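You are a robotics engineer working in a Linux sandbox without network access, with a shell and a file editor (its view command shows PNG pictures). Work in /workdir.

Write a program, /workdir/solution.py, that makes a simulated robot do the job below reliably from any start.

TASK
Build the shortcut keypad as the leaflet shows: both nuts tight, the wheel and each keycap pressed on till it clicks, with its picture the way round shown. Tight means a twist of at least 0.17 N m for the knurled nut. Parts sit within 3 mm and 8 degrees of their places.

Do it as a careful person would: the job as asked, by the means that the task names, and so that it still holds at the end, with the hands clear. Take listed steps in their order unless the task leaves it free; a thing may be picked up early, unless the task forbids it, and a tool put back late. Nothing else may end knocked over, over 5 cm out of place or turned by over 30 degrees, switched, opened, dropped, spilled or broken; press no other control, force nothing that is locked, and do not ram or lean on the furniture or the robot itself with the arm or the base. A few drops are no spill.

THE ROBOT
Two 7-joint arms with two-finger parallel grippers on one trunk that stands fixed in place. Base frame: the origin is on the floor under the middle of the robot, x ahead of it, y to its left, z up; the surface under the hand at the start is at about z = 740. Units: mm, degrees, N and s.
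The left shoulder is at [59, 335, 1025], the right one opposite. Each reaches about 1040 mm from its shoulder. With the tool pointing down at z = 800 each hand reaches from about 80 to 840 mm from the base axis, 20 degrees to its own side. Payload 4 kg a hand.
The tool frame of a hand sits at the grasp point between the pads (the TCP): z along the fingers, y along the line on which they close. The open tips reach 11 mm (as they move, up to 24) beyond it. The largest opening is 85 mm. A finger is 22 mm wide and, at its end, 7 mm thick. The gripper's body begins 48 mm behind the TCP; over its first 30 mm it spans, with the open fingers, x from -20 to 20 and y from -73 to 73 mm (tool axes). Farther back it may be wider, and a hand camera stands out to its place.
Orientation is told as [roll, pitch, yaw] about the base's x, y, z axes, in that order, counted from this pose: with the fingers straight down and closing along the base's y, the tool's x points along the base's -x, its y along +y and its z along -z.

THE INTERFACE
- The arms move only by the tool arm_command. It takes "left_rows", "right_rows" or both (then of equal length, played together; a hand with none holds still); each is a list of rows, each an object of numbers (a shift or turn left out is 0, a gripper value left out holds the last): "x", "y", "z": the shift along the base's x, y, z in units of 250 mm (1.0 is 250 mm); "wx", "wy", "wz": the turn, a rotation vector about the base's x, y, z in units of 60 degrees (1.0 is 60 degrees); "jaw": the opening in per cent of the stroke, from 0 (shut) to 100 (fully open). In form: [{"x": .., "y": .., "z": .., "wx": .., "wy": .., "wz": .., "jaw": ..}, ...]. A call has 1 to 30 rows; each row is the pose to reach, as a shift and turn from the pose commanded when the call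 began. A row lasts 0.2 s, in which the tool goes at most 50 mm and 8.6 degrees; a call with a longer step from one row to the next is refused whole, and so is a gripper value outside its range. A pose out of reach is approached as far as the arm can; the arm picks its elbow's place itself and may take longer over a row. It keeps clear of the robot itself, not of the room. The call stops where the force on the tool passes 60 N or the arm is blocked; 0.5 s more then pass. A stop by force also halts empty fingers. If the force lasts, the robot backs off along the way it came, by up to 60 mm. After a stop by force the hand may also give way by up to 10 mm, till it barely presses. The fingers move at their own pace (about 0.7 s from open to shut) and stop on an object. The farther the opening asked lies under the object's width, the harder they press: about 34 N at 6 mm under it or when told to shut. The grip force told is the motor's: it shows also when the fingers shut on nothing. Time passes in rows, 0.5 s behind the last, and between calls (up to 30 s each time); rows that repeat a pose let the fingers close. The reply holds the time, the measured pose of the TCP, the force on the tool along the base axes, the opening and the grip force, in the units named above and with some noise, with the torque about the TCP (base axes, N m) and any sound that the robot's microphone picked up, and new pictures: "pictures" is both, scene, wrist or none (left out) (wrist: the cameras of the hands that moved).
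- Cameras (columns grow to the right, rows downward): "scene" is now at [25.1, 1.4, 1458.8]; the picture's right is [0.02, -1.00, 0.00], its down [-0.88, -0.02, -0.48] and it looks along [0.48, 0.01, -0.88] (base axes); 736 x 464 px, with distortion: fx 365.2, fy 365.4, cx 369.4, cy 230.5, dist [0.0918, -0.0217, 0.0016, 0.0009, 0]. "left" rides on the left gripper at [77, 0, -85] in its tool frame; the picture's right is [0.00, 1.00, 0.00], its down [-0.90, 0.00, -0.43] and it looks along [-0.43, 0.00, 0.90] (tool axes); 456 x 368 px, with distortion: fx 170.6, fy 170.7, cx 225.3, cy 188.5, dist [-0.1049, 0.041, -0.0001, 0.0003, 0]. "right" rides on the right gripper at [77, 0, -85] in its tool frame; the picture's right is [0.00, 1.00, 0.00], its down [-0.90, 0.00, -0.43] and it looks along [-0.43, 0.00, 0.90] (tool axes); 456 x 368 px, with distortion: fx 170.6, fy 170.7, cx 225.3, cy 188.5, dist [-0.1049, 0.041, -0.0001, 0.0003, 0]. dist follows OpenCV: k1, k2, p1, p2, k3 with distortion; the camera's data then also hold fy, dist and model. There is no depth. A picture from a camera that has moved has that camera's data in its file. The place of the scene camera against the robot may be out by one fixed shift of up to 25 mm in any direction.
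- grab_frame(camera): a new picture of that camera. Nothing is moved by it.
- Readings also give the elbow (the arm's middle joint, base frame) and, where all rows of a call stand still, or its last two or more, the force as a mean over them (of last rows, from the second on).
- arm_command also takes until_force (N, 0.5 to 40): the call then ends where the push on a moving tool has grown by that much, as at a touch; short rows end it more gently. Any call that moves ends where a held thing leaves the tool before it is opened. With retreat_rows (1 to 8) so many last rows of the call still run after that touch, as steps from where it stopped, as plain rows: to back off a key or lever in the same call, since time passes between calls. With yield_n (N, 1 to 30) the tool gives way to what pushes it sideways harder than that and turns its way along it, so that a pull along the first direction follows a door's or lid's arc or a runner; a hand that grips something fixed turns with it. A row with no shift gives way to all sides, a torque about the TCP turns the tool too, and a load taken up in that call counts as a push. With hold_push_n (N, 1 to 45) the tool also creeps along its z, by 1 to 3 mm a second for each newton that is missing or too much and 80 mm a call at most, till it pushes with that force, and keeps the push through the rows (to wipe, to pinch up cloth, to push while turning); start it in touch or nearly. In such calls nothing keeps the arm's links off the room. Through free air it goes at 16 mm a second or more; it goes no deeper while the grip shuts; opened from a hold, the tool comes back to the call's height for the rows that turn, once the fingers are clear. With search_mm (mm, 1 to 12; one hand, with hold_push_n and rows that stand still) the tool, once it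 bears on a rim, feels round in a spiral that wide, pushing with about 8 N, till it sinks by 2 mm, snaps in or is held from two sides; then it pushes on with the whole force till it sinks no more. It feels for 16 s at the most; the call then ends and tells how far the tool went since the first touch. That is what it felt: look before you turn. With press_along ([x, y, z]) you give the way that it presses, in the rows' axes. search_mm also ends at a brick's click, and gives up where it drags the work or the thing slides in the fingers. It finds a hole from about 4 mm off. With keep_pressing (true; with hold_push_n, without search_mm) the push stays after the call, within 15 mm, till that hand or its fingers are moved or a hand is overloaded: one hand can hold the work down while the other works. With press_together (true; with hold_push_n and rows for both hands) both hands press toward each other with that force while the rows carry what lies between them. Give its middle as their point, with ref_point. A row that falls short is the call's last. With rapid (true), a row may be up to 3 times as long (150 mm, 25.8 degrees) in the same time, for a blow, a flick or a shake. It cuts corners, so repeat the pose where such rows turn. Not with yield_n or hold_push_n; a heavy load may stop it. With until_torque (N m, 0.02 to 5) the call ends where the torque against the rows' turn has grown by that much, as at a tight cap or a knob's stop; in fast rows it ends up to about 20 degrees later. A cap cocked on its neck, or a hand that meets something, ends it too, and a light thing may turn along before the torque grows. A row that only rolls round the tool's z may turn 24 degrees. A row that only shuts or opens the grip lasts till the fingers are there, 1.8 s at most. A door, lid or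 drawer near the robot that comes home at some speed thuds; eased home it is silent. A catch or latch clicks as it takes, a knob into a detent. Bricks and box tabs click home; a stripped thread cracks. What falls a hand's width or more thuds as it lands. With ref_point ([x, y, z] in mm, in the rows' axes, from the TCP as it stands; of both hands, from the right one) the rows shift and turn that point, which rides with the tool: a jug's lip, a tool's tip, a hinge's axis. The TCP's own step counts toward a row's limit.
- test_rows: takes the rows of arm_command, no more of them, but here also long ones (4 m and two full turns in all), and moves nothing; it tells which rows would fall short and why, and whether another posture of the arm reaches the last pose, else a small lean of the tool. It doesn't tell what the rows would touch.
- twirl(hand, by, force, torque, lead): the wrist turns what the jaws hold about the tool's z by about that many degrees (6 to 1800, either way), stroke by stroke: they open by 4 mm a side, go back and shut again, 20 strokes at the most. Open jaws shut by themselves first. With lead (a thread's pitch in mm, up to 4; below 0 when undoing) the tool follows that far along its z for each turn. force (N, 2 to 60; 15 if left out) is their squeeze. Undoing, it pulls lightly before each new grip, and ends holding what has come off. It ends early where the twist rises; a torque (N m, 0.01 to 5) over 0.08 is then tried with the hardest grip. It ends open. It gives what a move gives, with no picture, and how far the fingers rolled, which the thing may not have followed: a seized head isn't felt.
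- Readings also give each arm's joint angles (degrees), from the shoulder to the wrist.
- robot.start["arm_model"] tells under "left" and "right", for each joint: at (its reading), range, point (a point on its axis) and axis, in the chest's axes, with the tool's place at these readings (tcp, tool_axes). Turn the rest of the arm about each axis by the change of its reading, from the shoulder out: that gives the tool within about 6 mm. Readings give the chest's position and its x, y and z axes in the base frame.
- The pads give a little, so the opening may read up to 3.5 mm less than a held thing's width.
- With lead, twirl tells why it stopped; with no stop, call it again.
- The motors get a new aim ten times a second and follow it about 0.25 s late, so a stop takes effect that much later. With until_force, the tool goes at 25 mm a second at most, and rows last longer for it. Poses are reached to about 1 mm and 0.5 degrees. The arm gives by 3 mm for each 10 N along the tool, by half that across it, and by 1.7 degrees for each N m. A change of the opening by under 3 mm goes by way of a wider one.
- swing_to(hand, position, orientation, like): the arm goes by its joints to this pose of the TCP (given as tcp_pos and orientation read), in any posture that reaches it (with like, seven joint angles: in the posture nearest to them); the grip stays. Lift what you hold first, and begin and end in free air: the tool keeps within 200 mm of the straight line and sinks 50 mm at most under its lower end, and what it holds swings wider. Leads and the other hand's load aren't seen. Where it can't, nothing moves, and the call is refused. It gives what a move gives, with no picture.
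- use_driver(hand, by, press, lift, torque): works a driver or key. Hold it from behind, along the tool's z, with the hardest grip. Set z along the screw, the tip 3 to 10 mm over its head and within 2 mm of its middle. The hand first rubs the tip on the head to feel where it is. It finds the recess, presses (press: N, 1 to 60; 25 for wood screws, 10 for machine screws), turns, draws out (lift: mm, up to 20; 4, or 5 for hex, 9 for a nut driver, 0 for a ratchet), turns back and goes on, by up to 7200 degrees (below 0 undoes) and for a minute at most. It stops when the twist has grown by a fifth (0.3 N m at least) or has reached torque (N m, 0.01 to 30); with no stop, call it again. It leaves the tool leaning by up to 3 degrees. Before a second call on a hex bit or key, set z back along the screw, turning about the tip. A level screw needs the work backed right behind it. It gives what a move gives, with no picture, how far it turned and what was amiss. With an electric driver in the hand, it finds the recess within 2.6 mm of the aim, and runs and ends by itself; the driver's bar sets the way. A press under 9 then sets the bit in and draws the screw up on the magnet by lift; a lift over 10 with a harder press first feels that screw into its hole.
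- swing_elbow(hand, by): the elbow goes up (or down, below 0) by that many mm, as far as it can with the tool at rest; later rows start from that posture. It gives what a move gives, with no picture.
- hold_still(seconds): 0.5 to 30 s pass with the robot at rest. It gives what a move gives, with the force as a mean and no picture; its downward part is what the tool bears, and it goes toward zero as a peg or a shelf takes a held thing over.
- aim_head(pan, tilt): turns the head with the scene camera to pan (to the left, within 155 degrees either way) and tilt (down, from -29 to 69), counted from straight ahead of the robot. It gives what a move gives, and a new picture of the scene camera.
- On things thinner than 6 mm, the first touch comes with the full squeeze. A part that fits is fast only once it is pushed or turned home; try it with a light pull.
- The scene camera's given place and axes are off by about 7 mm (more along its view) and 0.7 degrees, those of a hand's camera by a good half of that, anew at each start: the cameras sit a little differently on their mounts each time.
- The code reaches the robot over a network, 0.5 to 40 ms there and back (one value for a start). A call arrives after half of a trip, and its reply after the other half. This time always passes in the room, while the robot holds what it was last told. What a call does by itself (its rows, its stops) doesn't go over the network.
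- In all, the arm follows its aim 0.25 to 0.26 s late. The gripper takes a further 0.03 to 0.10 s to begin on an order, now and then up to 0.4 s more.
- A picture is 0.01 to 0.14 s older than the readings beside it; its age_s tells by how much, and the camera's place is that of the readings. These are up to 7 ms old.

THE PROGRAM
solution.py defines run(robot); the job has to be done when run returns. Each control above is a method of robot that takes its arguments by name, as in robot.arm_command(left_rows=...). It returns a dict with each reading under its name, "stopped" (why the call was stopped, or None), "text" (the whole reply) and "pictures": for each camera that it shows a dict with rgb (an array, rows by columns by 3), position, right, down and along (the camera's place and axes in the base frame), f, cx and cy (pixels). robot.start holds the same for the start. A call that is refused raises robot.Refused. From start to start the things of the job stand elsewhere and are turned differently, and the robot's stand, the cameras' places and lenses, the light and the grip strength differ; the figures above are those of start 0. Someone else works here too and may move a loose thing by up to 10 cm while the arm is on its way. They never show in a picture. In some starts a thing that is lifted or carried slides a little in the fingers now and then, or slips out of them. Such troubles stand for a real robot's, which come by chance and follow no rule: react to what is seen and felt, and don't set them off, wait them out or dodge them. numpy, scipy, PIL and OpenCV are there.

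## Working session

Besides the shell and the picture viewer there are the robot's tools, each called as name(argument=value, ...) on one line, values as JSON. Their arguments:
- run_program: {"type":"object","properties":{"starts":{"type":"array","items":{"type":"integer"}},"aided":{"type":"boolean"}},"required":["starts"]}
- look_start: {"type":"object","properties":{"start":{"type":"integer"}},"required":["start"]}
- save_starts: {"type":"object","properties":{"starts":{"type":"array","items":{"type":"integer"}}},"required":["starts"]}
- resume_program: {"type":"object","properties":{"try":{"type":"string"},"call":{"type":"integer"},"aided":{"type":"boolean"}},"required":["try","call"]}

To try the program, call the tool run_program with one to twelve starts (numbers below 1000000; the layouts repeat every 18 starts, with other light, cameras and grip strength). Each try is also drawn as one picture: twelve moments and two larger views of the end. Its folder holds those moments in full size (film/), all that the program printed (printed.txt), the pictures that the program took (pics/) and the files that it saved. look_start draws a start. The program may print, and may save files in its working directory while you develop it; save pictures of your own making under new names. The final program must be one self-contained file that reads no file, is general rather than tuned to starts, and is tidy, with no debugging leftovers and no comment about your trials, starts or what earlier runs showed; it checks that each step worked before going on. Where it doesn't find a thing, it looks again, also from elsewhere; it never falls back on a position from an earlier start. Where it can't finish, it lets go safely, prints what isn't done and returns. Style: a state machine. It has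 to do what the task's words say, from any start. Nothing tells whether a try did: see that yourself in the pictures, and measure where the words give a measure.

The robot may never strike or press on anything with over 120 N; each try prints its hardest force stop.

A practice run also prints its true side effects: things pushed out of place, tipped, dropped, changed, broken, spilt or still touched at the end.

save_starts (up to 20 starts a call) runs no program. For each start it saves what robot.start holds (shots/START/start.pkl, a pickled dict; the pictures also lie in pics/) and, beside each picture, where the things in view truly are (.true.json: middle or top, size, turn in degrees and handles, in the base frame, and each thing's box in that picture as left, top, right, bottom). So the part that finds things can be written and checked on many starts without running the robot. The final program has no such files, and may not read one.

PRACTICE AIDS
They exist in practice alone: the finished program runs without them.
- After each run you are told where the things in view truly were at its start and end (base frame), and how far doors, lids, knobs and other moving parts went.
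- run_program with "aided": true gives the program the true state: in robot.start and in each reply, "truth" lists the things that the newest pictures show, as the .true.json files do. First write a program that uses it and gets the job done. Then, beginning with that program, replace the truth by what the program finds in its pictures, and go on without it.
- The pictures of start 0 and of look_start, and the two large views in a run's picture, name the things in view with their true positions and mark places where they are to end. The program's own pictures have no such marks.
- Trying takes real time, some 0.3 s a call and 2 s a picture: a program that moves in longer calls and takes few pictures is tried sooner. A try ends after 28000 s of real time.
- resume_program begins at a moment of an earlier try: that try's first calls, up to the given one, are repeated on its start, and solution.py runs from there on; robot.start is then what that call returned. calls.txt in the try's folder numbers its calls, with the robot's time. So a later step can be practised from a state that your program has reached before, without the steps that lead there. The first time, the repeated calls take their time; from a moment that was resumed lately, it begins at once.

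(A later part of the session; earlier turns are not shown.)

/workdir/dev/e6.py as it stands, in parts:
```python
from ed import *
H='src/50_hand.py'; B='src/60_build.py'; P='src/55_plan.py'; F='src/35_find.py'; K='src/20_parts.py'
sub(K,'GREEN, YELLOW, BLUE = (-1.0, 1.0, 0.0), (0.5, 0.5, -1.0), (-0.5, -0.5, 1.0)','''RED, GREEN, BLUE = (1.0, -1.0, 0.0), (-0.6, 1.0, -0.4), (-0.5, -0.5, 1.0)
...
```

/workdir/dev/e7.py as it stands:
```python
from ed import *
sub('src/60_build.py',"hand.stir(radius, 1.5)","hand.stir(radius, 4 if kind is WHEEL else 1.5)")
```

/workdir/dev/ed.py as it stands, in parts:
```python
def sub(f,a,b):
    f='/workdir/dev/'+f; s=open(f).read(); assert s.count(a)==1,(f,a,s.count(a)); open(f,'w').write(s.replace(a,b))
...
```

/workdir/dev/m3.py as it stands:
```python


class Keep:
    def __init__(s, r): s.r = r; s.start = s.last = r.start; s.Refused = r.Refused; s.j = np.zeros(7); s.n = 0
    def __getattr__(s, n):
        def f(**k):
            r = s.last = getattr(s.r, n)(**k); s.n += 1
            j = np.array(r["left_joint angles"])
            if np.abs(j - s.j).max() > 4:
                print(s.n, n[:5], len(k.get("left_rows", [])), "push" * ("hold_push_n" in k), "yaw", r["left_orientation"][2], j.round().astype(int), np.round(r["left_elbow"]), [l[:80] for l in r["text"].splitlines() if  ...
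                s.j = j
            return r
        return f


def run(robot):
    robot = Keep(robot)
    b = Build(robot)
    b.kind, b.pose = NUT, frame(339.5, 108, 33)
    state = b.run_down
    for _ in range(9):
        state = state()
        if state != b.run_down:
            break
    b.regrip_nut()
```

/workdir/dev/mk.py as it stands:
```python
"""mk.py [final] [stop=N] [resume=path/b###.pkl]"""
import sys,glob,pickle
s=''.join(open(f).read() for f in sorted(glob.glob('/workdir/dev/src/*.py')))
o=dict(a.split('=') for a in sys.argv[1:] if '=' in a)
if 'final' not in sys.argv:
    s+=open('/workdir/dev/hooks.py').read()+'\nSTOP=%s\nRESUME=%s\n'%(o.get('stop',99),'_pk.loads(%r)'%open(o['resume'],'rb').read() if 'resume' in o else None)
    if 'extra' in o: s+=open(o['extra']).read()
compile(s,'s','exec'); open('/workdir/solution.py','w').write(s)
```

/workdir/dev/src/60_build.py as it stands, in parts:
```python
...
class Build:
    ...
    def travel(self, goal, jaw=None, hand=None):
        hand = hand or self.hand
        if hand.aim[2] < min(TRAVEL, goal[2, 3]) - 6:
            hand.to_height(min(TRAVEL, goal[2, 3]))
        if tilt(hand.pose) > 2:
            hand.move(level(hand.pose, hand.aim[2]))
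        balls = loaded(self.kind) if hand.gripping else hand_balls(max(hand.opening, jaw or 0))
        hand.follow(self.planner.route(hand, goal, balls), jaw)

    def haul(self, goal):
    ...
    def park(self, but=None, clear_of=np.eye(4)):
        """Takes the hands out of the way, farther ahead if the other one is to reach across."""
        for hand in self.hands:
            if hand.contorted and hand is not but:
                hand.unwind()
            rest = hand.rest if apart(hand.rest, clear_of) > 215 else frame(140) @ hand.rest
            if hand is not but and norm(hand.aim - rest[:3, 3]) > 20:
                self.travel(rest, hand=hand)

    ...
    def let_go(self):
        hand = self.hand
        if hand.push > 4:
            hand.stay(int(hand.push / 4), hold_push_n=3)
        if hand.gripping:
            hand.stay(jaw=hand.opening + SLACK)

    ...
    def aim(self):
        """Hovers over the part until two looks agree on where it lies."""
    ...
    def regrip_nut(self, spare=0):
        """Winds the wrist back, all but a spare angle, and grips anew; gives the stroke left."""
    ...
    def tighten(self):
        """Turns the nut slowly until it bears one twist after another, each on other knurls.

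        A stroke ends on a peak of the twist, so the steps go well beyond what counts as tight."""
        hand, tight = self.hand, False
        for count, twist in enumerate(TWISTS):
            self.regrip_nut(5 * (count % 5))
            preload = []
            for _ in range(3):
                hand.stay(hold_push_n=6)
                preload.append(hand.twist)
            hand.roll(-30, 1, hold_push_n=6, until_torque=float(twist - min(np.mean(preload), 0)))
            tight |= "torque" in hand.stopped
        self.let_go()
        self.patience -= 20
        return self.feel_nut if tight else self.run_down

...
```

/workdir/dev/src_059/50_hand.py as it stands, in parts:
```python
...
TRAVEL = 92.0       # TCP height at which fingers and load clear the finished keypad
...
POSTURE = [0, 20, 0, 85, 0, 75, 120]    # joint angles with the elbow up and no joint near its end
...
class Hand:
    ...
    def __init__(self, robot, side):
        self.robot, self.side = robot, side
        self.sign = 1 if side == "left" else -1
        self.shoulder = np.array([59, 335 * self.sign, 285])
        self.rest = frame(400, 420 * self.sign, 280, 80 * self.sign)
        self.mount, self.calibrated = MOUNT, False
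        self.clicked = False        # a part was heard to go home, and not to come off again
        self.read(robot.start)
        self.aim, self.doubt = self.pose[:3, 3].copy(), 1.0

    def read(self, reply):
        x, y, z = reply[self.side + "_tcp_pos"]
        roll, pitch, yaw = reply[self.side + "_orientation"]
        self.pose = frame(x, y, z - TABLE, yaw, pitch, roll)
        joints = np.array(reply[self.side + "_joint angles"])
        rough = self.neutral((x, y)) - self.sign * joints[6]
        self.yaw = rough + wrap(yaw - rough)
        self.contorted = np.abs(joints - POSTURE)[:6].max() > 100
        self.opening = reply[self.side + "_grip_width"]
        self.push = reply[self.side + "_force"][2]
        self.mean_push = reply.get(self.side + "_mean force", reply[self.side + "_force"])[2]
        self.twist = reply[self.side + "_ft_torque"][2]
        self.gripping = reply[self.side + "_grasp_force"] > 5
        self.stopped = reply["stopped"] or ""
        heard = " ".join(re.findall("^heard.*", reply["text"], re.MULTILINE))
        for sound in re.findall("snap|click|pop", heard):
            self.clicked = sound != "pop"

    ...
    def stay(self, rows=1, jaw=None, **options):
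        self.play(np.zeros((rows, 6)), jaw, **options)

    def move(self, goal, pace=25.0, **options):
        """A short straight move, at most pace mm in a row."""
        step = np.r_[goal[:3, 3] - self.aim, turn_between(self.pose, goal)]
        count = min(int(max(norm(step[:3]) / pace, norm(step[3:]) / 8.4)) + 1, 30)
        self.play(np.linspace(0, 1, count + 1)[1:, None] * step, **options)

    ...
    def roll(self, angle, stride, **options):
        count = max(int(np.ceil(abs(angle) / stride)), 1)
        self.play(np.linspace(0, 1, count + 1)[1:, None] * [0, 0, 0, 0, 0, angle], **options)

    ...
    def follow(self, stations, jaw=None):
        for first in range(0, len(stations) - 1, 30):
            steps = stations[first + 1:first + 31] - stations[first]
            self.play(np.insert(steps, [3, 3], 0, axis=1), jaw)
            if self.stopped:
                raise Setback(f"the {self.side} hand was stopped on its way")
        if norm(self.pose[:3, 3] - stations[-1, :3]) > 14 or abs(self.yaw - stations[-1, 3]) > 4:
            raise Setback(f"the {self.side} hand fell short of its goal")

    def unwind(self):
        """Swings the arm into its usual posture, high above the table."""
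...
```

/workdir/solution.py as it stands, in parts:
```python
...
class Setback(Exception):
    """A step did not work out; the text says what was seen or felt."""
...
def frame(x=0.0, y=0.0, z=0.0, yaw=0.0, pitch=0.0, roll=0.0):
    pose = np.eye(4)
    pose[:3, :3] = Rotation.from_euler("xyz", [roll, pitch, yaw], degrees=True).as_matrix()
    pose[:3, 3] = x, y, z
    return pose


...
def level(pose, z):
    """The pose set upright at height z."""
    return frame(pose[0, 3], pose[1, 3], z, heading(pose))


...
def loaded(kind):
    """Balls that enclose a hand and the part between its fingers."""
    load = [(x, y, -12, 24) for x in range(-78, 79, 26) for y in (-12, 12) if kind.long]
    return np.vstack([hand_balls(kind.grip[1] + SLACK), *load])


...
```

resume_program(try="065_start174", call=131)

```text
start 174: the program ran to its end; ended at 321 s after 44 calls; force stops 0; side effects: kp nut0 is still touched; picture: runs/067_start174/film.png
truly, at the start (base frame, mm): keypad case middle [344.0, 25.0, 761.0], turned -87.0 degrees; flat battery middle [354.0, 261.0, 746.0], turned 159.0 degrees; switch board middle [440.0, 150.0, 751.0], turned -93.0 degrees; key plate middle [585.0, 250.0, 744.0], turned -86.0 degrees; knurled nut middle [361.0, 180.0, 748.0], turned 168.0 degrees; knurled nut middle [447.0, -65.0, 748.0], turned 159.0 degrees; red keycap middle [583.0, -262.0, 746.0], turned 163.0 degrees; green keycap middle [518.0, -154.0, 746.0], turned 106.0 degrees; yellow keycap middle [594.0, -213.0, 746.0], turned 130.0 degrees; blue keycap middle [424.0, -190.0, 746.0], turned 135.0 degrees; white keycap middle [526.0, -75.0, 746.0], turned -57.0 degrees; black keycap middle [680.0, -266.0, 746.0], turned -161.0 degrees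; orange keycap middle [549.0, -193.0, 746.0], turned 121.0 degrees; purple keycap middle [499.0, -19.0, 746.0], turned -123.0 degrees; keypad wheel middle [473.0, -388.0, 748.0], turned -19.0 degrees; keypad leaflet middle [803.0, 51.0, 873.0], turned -84.0 degrees
truly, at the end (base frame, mm): keypad case middle [344.0, 25.0, 761.0], turned -87.0 degrees; flat battery middle [344.0, 25.0, 752.0], turned 93.0 degrees; switch board middle [344.0, 25.0, 770.0], turned -87.0 degrees; key plate middle [344.0, 25.0, 765.0], turned -87.0 degrees; knurled nut middle [340.0, 108.0, 777.0], turned 134.0 degrees; knurled nut middle [447.0, -65.0, 748.0], turned 159.0 degrees; red keycap middle [583.0, -262.0, 746.0], turned 163.0 degrees; green keycap middle [518.0, -154.0, 746.0], turned 106.0 degrees; yellow keycap middle [594.0, -213.0, 746.0], turned 130.0 degrees; blue keycap middle [424.0, -190.0, 746.0], turned 135.0 degrees; white keycap middle [526.0, -75.0, 746.0], turned -57.0 degrees; black keycap middle [680.0, -266.0, 746.0], turned -161.0 degrees; orange keycap middle [549.0, -193.0, 746.0], turned 121.0 degrees; purple keycap middle [499.0, -19.0, 746.0], turned -123.0 degrees; keypad wheel middle [473.0, -388.0, 748.0], turned -19.0 degrees; putty eraser middle [448.0, -610.0, 749.0], turned -98.0 degrees
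1 arm_c 1  yaw -29.2 [ 18  34 -28 122  30  31 141] [ 284.  261. 1374.] ["left joints allow a turn about the tool's z of: [70.0, -360.0]"]
2 arm_c 12  yaw -133.9 [ 79  43  60 124 -55  47 -29] [ 123.   43. 1329.] ["left joints allow a turn about the tool's z of: [330.0, -160.0]"]
6 arm_c 29 push yaw -29.4 [ 25  32 -17 122  19  29 153] [ 264.  240. 1383.] ["left joints allow a turn about the tool's z of: [70.0, -360.0]"]
9 arm_c 12  yaw -133.9 [ 85  53  74 124 -63  59 -20] [  99.   -4. 1276.] ["left joints allow a turn about the tool's z of: [330.0, -160.0]"]
13 arm_c 29 push yaw -28.8 [ 38  30  -1 122   1  28 170] [ 232.  203. 1388.] ["left joints allow a turn about the tool's z of: [70.0, -360.0]"]
16 arm_c 12  yaw -133.7 [ 87  58  81 124 -66  66 -17] [  89.  -28. 1242.] ["left joints allow a turn about the tool's z of: [330.0, -170.0]"]
20 arm_c 29 push yaw -29.2 [ 42  30   5 123  -5  27 176] [ 220.  191. 1388.] ["left joints allow a turn about the tool's z of: [70.0, -360.0]"]
23 arm_c 12  yaw -133.7 [ 86  55  77 124 -65  62 -19] [  94.  -16. 1262.] ["left joints allow a turn about the tool's z of: [330.0, -170.0]"]
27 arm_c 29 push yaw -29.1 [ 40  30   3 122  -3  28 174] [ 225.  196. 1390.] ["left joints allow a turn about the tool's z of: [70.0, -360.0]"]
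30 arm_c 12  yaw -133.8 [ 88  64  87 124 -70  74 -14] [  86.  -50. 1200.] ["left joints allow a turn about the tool's z of: [330.0, -170.0]"]
34 arm_c 29 push yaw -29.1 [ 42  31   5 123  -6  26 176] [ 224.  189. 1386.] ["left joints allow a turn about the tool's z of: [70.0, -360.0]"]
36 arm_c 12  yaw -133.7 [ 88  64  86 124 -70  73 -14] [  86.  -50. 1207.] ["left joints allow a turn about the tool's z of: [330.0, -170.0]"]
40 arm_c 29 push yaw 101.7 [ 79  44  61 124 -56  47  97] [ 120.   42. 1324.] ["left joints allow a turn about the tool's z of: [200.0, -290.0]", 'stopped in row 15 (left hand): the torque grew by the amount asked; the commande']
42 arm_c 6  yaw -133.7 [ 87  61  83 124 -68  69 -15] [  90.  -42. 1224.] ["left joints allow a turn about the tool's z of: [330.0, -170.0]"]
```

```bash
cd /workdir/dev; cat > e_.py <<'EOF'
from ed import *
f='src/50_hand.py'
sub(f,'''        self.clicked = False        # a part was heard to go home, and not to come off again
''','''        self.clicked = False        # a part was heard to go home, and not to come off again
        self.stuck = False          # the arm has not got to where it was sent
''')
sub(f,'''        self.contorted = np.abs(joints - POSTURE)[:6].max() > 100
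''','''        self.contorted = np.abs(joints - POSTURE)[:6].max() > 100
        self.drooping = abs(joints[4]) > 30
''')
sub(f,'''        self.gripping = reply[self.side + "_grasp_force"] > 5
''','''        self.squeeze = reply[self.side + "_grasp_force"]
        self.gripping = self.squeeze > 5
''')
sub(f,'''> 4:
            raise Setback(f"the {self.side} hand fell short of its goal")
''','''> 4:
            self.stuck = True
            raise Setback(f"the {self.side} hand fell short of its goal")

    def raise_elbow(self):
        """The elbow sinks when the wrist rolls far, and then leaves the last joint less room."""
        with suppress(self.robot.Refused):
            self.read(self.robot.swing_elbow(hand=self.side, by=300))
''')
sub(f,'''                self.aim, self.doubt = self.pose[:3, 3].copy(), 1.0
                return
''','''                self.aim, self.doubt, self.stuck = self.pose[:3, 3].copy(), 1.0, False
                return
''')
f='src/60_build.py'
sub(f,'''            hand.move(level(hand.pose, hand.aim[2]))
        balls = loaded(self.kind) if''','''            hand.move(level(hand.pose, hand.aim[2]))
        if hand.drooping and not hand.gripping:
            hand.raise_elbow()
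        balls = loaded(self.kind) if''')
sub(f,'''            if hand.contorted and hand is not but:''','''            if (hand.contorted or hand.stuck) and hand is not but:''')
sub(f,'''            preload = []
            for _ in range(3):
                hand.stay(hold_push_n=6)
                preload.append(hand.twist)
            hand.roll(-30, 1, hold_push_n=6, until_torque=float(twist - min(np.mean(preload), 0)))
''','''            push, preload = max(hand.squeeze / 3.5, 5), 0.0
            for _ in range(3):
                hand.stay(hold_push_n=push)
                preload += hand.twist / 3
            hand.roll(-30, 1, hold_push_n=push, until_torque=twist - min(preload, 0))
''')
EOF
python3 e_.py; python3 mk.py final; python3 - <<'EOF'
s=open('/workdir/dev/m3.py').read()
open('/workdir/dev/m4.py','w').write(s[:s.index('    b.kind, b.pose')]+'''    for _ in range(3):
        try:
            b.park()
            print("parked")
            break
        except Setback as e:
            print(e)
''')
open('/workdir/dev/m5.py','w').write(s.replace('> 4:','> 4 and s.n > 40:').replace('    b.regrip_nut()\n','''    b.regrip_nut()
    b.let_go()
    b.travel(frame(300, 40, TRAVEL, b.hand.yaw), 70)
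    b.park()
'''))
EOF
cat m4.py >> ../solution.py
```

```text
(no output)
```

resume_program(try="065_start174", call=282)

```text
start 174: the program ran to its end; ended at 476 s after 5 calls; force stops 0; side effects: none; picture: runs/068_start174/film.png
truly, at the start (base frame, mm): keypad case middle [344.0, 25.0, 761.0], turned -87.0 degrees; flat battery middle [354.0, 261.0, 746.0], turned 159.0 degrees; switch board middle [440.0, 150.0, 751.0], turned -93.0 degrees; key plate middle [585.0, 250.0, 744.0], turned -86.0 degrees; knurled nut middle [361.0, 180.0, 748.0], turned 168.0 degrees; knurled nut middle [447.0, -65.0, 748.0], turned 159.0 degrees; red keycap middle [583.0, -262.0, 746.0], turned 163.0 degrees; green keycap middle [518.0, -154.0, 746.0], turned 106.0 degrees; yellow keycap middle [594.0, -213.0, 746.0], turned 130.0 degrees; blue keycap middle [424.0, -190.0, 746.0], turned 135.0 degrees; white keycap middle [526.0, -75.0, 746.0], turned -57.0 degrees; black keycap middle [680.0, -266.0, 746.0], turned -161.0 degrees; orange keycap middle [549.0, -193.0, 746.0], turned 121.0 degrees; purple keycap middle [499.0, -19.0, 746.0], turned -123.0 degrees; keypad wheel middle [473.0, -388.0, 748.0], turned -19.0 degrees; keypad leaflet middle [803.0, 51.0, 873.0], turned -84.0 degrees
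truly, at the end (base frame, mm): keypad case middle [343.0, 25.0, 761.0], turned -87.0 degrees; switch board middle [344.0, 25.0, 770.0], turned -87.0 degrees; key plate middle [344.0, 24.0, 765.0], turned -87.0 degrees; knurled nut middle [339.0, 108.0, 777.0], turned 108.0 degrees; knurled nut middle [447.0, -65.0, 748.0], turned 159.0 degrees; red keycap middle [583.0, -262.0, 746.0], turned 163.0 degrees; green keycap middle [518.0, -154.0, 746.0], turned 106.0 degrees; yellow keycap middle [594.0, -213.0, 746.0], turned 130.0 degrees; blue keycap middle [424.0, -190.0, 746.0], turned 135.0 degrees; white keycap middle [526.0, -75.0, 746.0], turned -57.0 degrees; black keycap middle [680.0, -266.0, 746.0], turned -161.0 degrees; orange keycap middle [549.0, -193.0, 746.0], turned 121.0 degrees; purple keycap middle [499.0, -19.0, 746.0], turned -123.0 degrees; keypad wheel middle [473.0, -388.0, 748.0], turned -19.0 degrees; putty eraser middle [448.0, -610.0, 749.0], turned -98.0 degrees; lid middle [700.0, 570.0, 908.0], turned -95.0 degrees
1 swing 0  yaw 18.7 [100  62  89 117 -65  77 175] [   8.  -39. 1218.] ['left hand out of reach, approached as far as the arm can: row 1']
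the left hand fell short of its goal
4 swing 0  yaw 79.9 [ -7   5   9  84  -1  91 116] [ 100.  340. 1446.] 
5 arm_c 4  yaw 79.9 [ -8   8   9 103  -1  70 117] [ 115.  341. 1443.] ["left joints allow a turn about the tool's z of: [60.0, -300.0]"]
parked
```

```bash
cd /workdir/dev; python3 mk.py final; wc -l ../solution.py; awk 'length>100' ../solution.py | wc -l; cat m5.py; tail -30 ../solution.py
```

```text
1709 ../solution.py
0


class Keep:
    def __init__(s, r): s.r = r; s.start = s.last = r.start; s.Refused = r.Refused; s.j = np.zeros(7); s.n = 0
    def __getattr__(s, n):
        def f(**k):
            r = s.last = getattr(s.r, n)(**k); s.n += 1
            j = np.array(r["left_joint angles"])
            if np.abs(j - s.j).max() > 4 and s.n > 40:
                print(s.n, n[:5], len(k.get("left_rows", [])), "push" * ("hold_push_n" in k), "yaw", r["left_orientation"][2], j.round().astype(int), np.round(r["left_elbow"]), [l[:80] for l in r["text"].splitlines() if not re.match("left_|right_|time_s|chest|head", l)] or "")
                s.j = j
            return r
        return f


def run(robot):
    robot = Keep(robot)
    b = Build(robot)
    b.kind, b.pose = NUT, frame(339.5, 108, 33)
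    state = b.run_down
    for _ in range(9):
        state = state()
        if state != b.run_down:
            break
    b.regrip_nut()
    b.let_go()
    b.travel(frame(300, 40, TRAVEL, b.hand.yaw), 70)
    b.park()
    def free_hand(self):
        """A part goes back to where it lay, or else straight down; a nut stays on its stud."""
        hand, home = self.hand, self.home
        hand.stay(3)
        if self.has_part() and not self.on_stud and home is not None:
            self.home = None        # a way back that fails is not taken twice
            self.set_down(home)
            self.home = home
        elif hand.gripping and hand.opening > 1 and hand.push < 2:
            hand.to_height(overhang(hand.opening) + 1, pace=2, until_force=2)
        self.let_go()

    def recover(self):
        if self.mishap is None:     # turned, so that a toppled part is next tried crosswise
            self.mishap = level(self.hand.pose, 0) @ frame(yaw=90)
        self.free_hand()
        return self.rejoin if self.on_stud else self.survey

    def finish(self):
        try:
            self.free_hand()
            self.park()
        except (Setback, self.robot.Refused) as trouble:
            print(f"the hands could not be cleared: {trouble}")
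        missing = [kind.name for kind, _ in self.open_steps()]
        print("not done: " + ", ".join(missing) if missing else "the keypad is built")


def run(robot):
    Build(robot).run()
```

```bash
cd /workdir/dev; cat src/50_hand.py
```

```text
# ---------------------------------------------------------------- the arms

MOUNT = frame(-77, 0, 85, yaw=90, roll=154.55)
TRAVEL = 92.0       # TCP height at which fingers and load clear the finished keypad
GIVE = 0.5          # mm by which the arm yields to each N along the tool
POSTURE = [0, 20, 0, 85, 0, 75, 120]    # joint angles with the elbow up and no joint near its end


def overhang(opening):
    """How far the fingertips reach beyond the TCP."""
    return float(np.interp(opening, [0, 22, 35, 48, 58, 72, 85],
                           [24.0, 23.9, 23.0, 21.3, 19.3, 15.6, 10.8]))


def hand_blocks(opening):
    """What the gripper hides from its own camera."""
    blocks = [block(0, 0, 50, 150, 45, 80)]
    for side in (-1, 1):
        blocks += [block(0, side * (opening / 2 + 8), 24, 15, -overhang(opening) - 1, 20),
                   block(0, side * (opening / 2 + 24), 40, 50, 32 - overhang(opening), 50)]
    return blocks


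def hand_balls(opening):
    """Balls that enclose the fingers, the gripper, its camera and the wrist."""
    tip = -overhang(opening)
    balls = [(0, 0, z, 46) for z in range(95, 340, 30)]
    balls += [(-77, y, 98, 26) for y in (-35, 0, 35)]
    for side in (-1, 1):
        balls += [(0, side * 48, z, 26) for z in (52, 72)]
        for x in (-7, 0, 7):
            balls += [(x, side * (opening / 2 + r), tip + z, r)
                      for z, r in ((4, 4), (11, 4), (19, 5), (28, 6), (38, 8), (50, 14))]
    return np.array(balls, float)


class Hand:
    """One arm. It scatters about its aim, the more the faster it goes, so the aim is tracked."""

    def __init__(self, robot, side):
        self.robot, self.side = robot, side
        self.sign = 1 if side == "left" else -1
        self.shoulder = np.array([59, 335 * self.sign, 285])
        self.rest = frame(400, 420 * self.sign, 280, 80 * self.sign)
        self.mount, self.calibrated = MOUNT, False
        self.clicked = False        # a part was heard to go home, and not to come off again
        self.stuck = False          # the arm has not got to where it was sent
        self.read(robot.start)
        self.aim, self.doubt = self.pose[:3, 3].copy(), 1.0

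    def read(self, reply):
        x, y, z = reply[self.side + "_tcp_pos"]
        roll, pitch, yaw = reply[self.side + "_orientation"]
        self.pose = frame(x, y, z - TABLE, yaw, pitch, roll)
        joints = np.array(reply[self.side + "_joint angles"])
        rough = self.neutral((x, y)) - self.sign * joints[6]
        self.yaw = rough + wrap(yaw - rough)
        self.contorted = np.abs(joints - POSTURE)[:6].max() > 100
        self.drooping = abs(joints[4]) > 30
        self.opening = reply[self.side + "_grip_width"]
        self.push = reply[self.side + "_force"][2]
        self.mean_push = reply.get(self.side + "_mean force", reply[self.side + "_force"])[2]
        self.twist = reply[self.side + "_ft_torque"][2]
        self.squeeze = reply[self.side + "_grasp_force"]
        self.gripping = self.squeeze > 5
        self.stopped = reply["stopped"] or ""
        heard = " ".join(re.findall("^heard.*", reply["text"], re.MULTILINE))
        for sound in re.findall("snap|click|pop", heard):
            self.clicked = sound != "pop"

    def stretch(self, pose):
        """How far the wrist is from the shoulder in this pose."""
        return norm(moved(pose, [0, 0, 309.5]) - self.shoulder)

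    def reaches(self, pose):
        return 243 < self.stretch(pose) < 721

    def neutral(self, place):
        """The yaw at which the last joint is in the middle of its range at this place."""
        x, y = place[0] - self.shoulder[0], place[1] - self.shoulder[1]
        return np.degrees(np.arctan2(y, x)) + 165 * self.sign

    def wound(self, pose):
        """How far the last joint is from the middle of its range in this pose."""
        return wrap(heading(pose) - self.neutral(pose[:2, 3]))

    def winding(self, pose):
        """How far the last joint has to turn on the way to this pose."""
        return abs(self.wound(pose) - self.wound(self.pose))

    def play(self, steps, jaw=None, **options):
        """Runs rows given as (shift in mm, rotation vector in degrees); jaw is in mm."""
        steps = np.array(steps, float)
        rows = [dict(zip(("x", "y", "z", "wx", "wy", "wz"), step))
                for step in (steps / [250, 250, 250, 60, 60, 60]).tolist()]
        if jaw is not None:
            rows[0]["jaw"] = float(np.clip(jaw / 0.85, 0, 100))
        carrying, width = self.gripping and jaw is None, self.opening
        reply = self.robot.arm_command(**{self.side + "_rows": rows}, **options)
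        self.read(reply)

        self.aim = self.aim + steps[-1, :3]
        miss = self.pose[:3, 3] - self.aim - [0, 0, GIVE * self.push * (abs(self.push) > 2)]
        stride = norm(np.diff(steps[:, :3], axis=0, prepend=0), axis=1)[-1]
        scatter = 0.45 + min(stride, 8 if "until_force" in options else 50) / 18
        if "until_force" in options and self.stopped or "hold_push_n" in options:
            self.aim[2], miss[2] = self.aim[2] + miss[2], 0
        if re.search("the measured one|short by", reply["text"]) or norm(miss) > 3 + 4 * scatter:
            self.aim, self.doubt = self.aim + miss, scatter ** 2
        elif stride > 0.3 and "hold_push_n" not in options:
            gain = self.doubt / (self.doubt + scatter ** 2)
            self.aim, self.doubt = self.aim + gain * miss, (1 - gain) * self.doubt + 0.03
        lost = not self.gripping or self.opening < width - 4 or "left the tool" in self.stopped
        if carrying and lost:
            self.gripping = False
            raise Setback("the part slipped out of the fingers")

    def stay(self, rows=1, jaw=None, **options):
        self.play(np.zeros((rows, 6)), jaw, **options)

    def move(self, goal, pace=25.0, **options):
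        """A short straight move, at most pace mm in a row."""
        step = np.r_[goal[:3, 3] - self.aim, turn_between(self.pose, goal)]
        count = min(int(max(norm(step[:3]) / pace, norm(step[3:]) / 8.4)) + 1, 30)
        self.play(np.linspace(0, 1, count + 1)[1:, None] * step, **options)

    def to_height(self, z, pace=25.0, **options):
        goal = self.pose.copy()
        goal[:3, 3] = *self.aim[:2], z
        self.move(goal, pace, **options)

    def roll(self, angle, stride, **options):
        count = max(int(np.ceil(abs(angle) / stride)), 1)
        self.play(np.linspace(0, 1, count + 1)[1:, None] * [0, 0, 0, 0, 0, angle], **options)

    def stir(self, radius, force):
        """Pushes lightly and rubs in a spiral, out and back, so that a part finds its way in."""
        phase = np.linspace(0, 1, 31)[1:]
        spiral = radius * np.sin(np.pi * phase) * np.exp(8j * np.pi * phase)
        self.play(np.c_[spiral.real, spiral.imag, np.zeros((30, 4))], hold_push_n=force)

    def course(self, corners, pivot, pace=48.0, swing=23.0):
        """Stations (x, y, z, yaw) from here by way of corners; the wrist rolls at number pivot."""
        places = [self.aim] + [pose[:3, 3] for pose in corners]
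        marks = [np.r_[place, self.yaw - self.neutral(self.aim)] for place in places[:pivot + 1]]
        marks += [np.r_[place, self.wound(corners[-1])] for place in places[pivot:]]
        stations = [np.r_[self.aim, self.yaw]]
        for a, b in zip(marks, marks[1:]):
            length = norm(b[:3] - a[:3])
            for count in range(int(length / pace) + 1, 100):
                leg = np.linspace(a, b, count + 1)
                leg[:, 3] += self.neutral(leg.T)
                if np.abs(np.diff(leg[:, 3])).max() < (8.4 if length else swing):
                    break
            stations += list(leg[1:])
        return np.array(stations)

    def follow(self, stations, jaw=None):
        for first in range(0, len(stations) - 1, 30):
            steps = stations[first + 1:first + 31] - stations[first]
            self.play(np.insert(steps, [3, 3], 0, axis=1), jaw)
            if self.stopped:
                raise Setback(f"the {self.side} hand was stopped on its way")
        if norm(self.pose[:3, 3] - stations[-1, :3]) > 14 or abs(self.yaw - stations[-1, 3]) > 4:
            self.stuck = True
            raise Setback(f"the {self.side} hand fell short of its goal")

    def raise_elbow(self):
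        """The elbow sinks when the wrist rolls far, and then leaves the last joint less room."""
        with suppress(self.robot.Refused):
            self.read(self.robot.swing_elbow(hand=self.side, by=300))

    def unwind(self):
        """Swings the arm into its usual posture, high above the table."""
        self.to_height(400)
        for ahead in (0, 80, -80):
            x, y = (self.rest[:2, 3] + [ahead, 0]).tolist()
            with suppress(self.robot.Refused):
                self.read(self.robot.swing_to(hand=self.side, position=[x, y, TABLE + 400],
                                              orientation=[0, 0, 80 * self.sign], like=POSTURE))
                self.aim, self.doubt, self.stuck = self.pose[:3, 3].copy(), 1.0, False
                return

    def look(self):
        """A picture from the hand, once the arm has come to rest."""
        self.stay()
        picture = self.robot.grab_frame(camera=self.side)["pictures"][self.side]
        return View(picture, self.pose @ self.mount, [(self.pose, hand_blocks(self.opening))])
```

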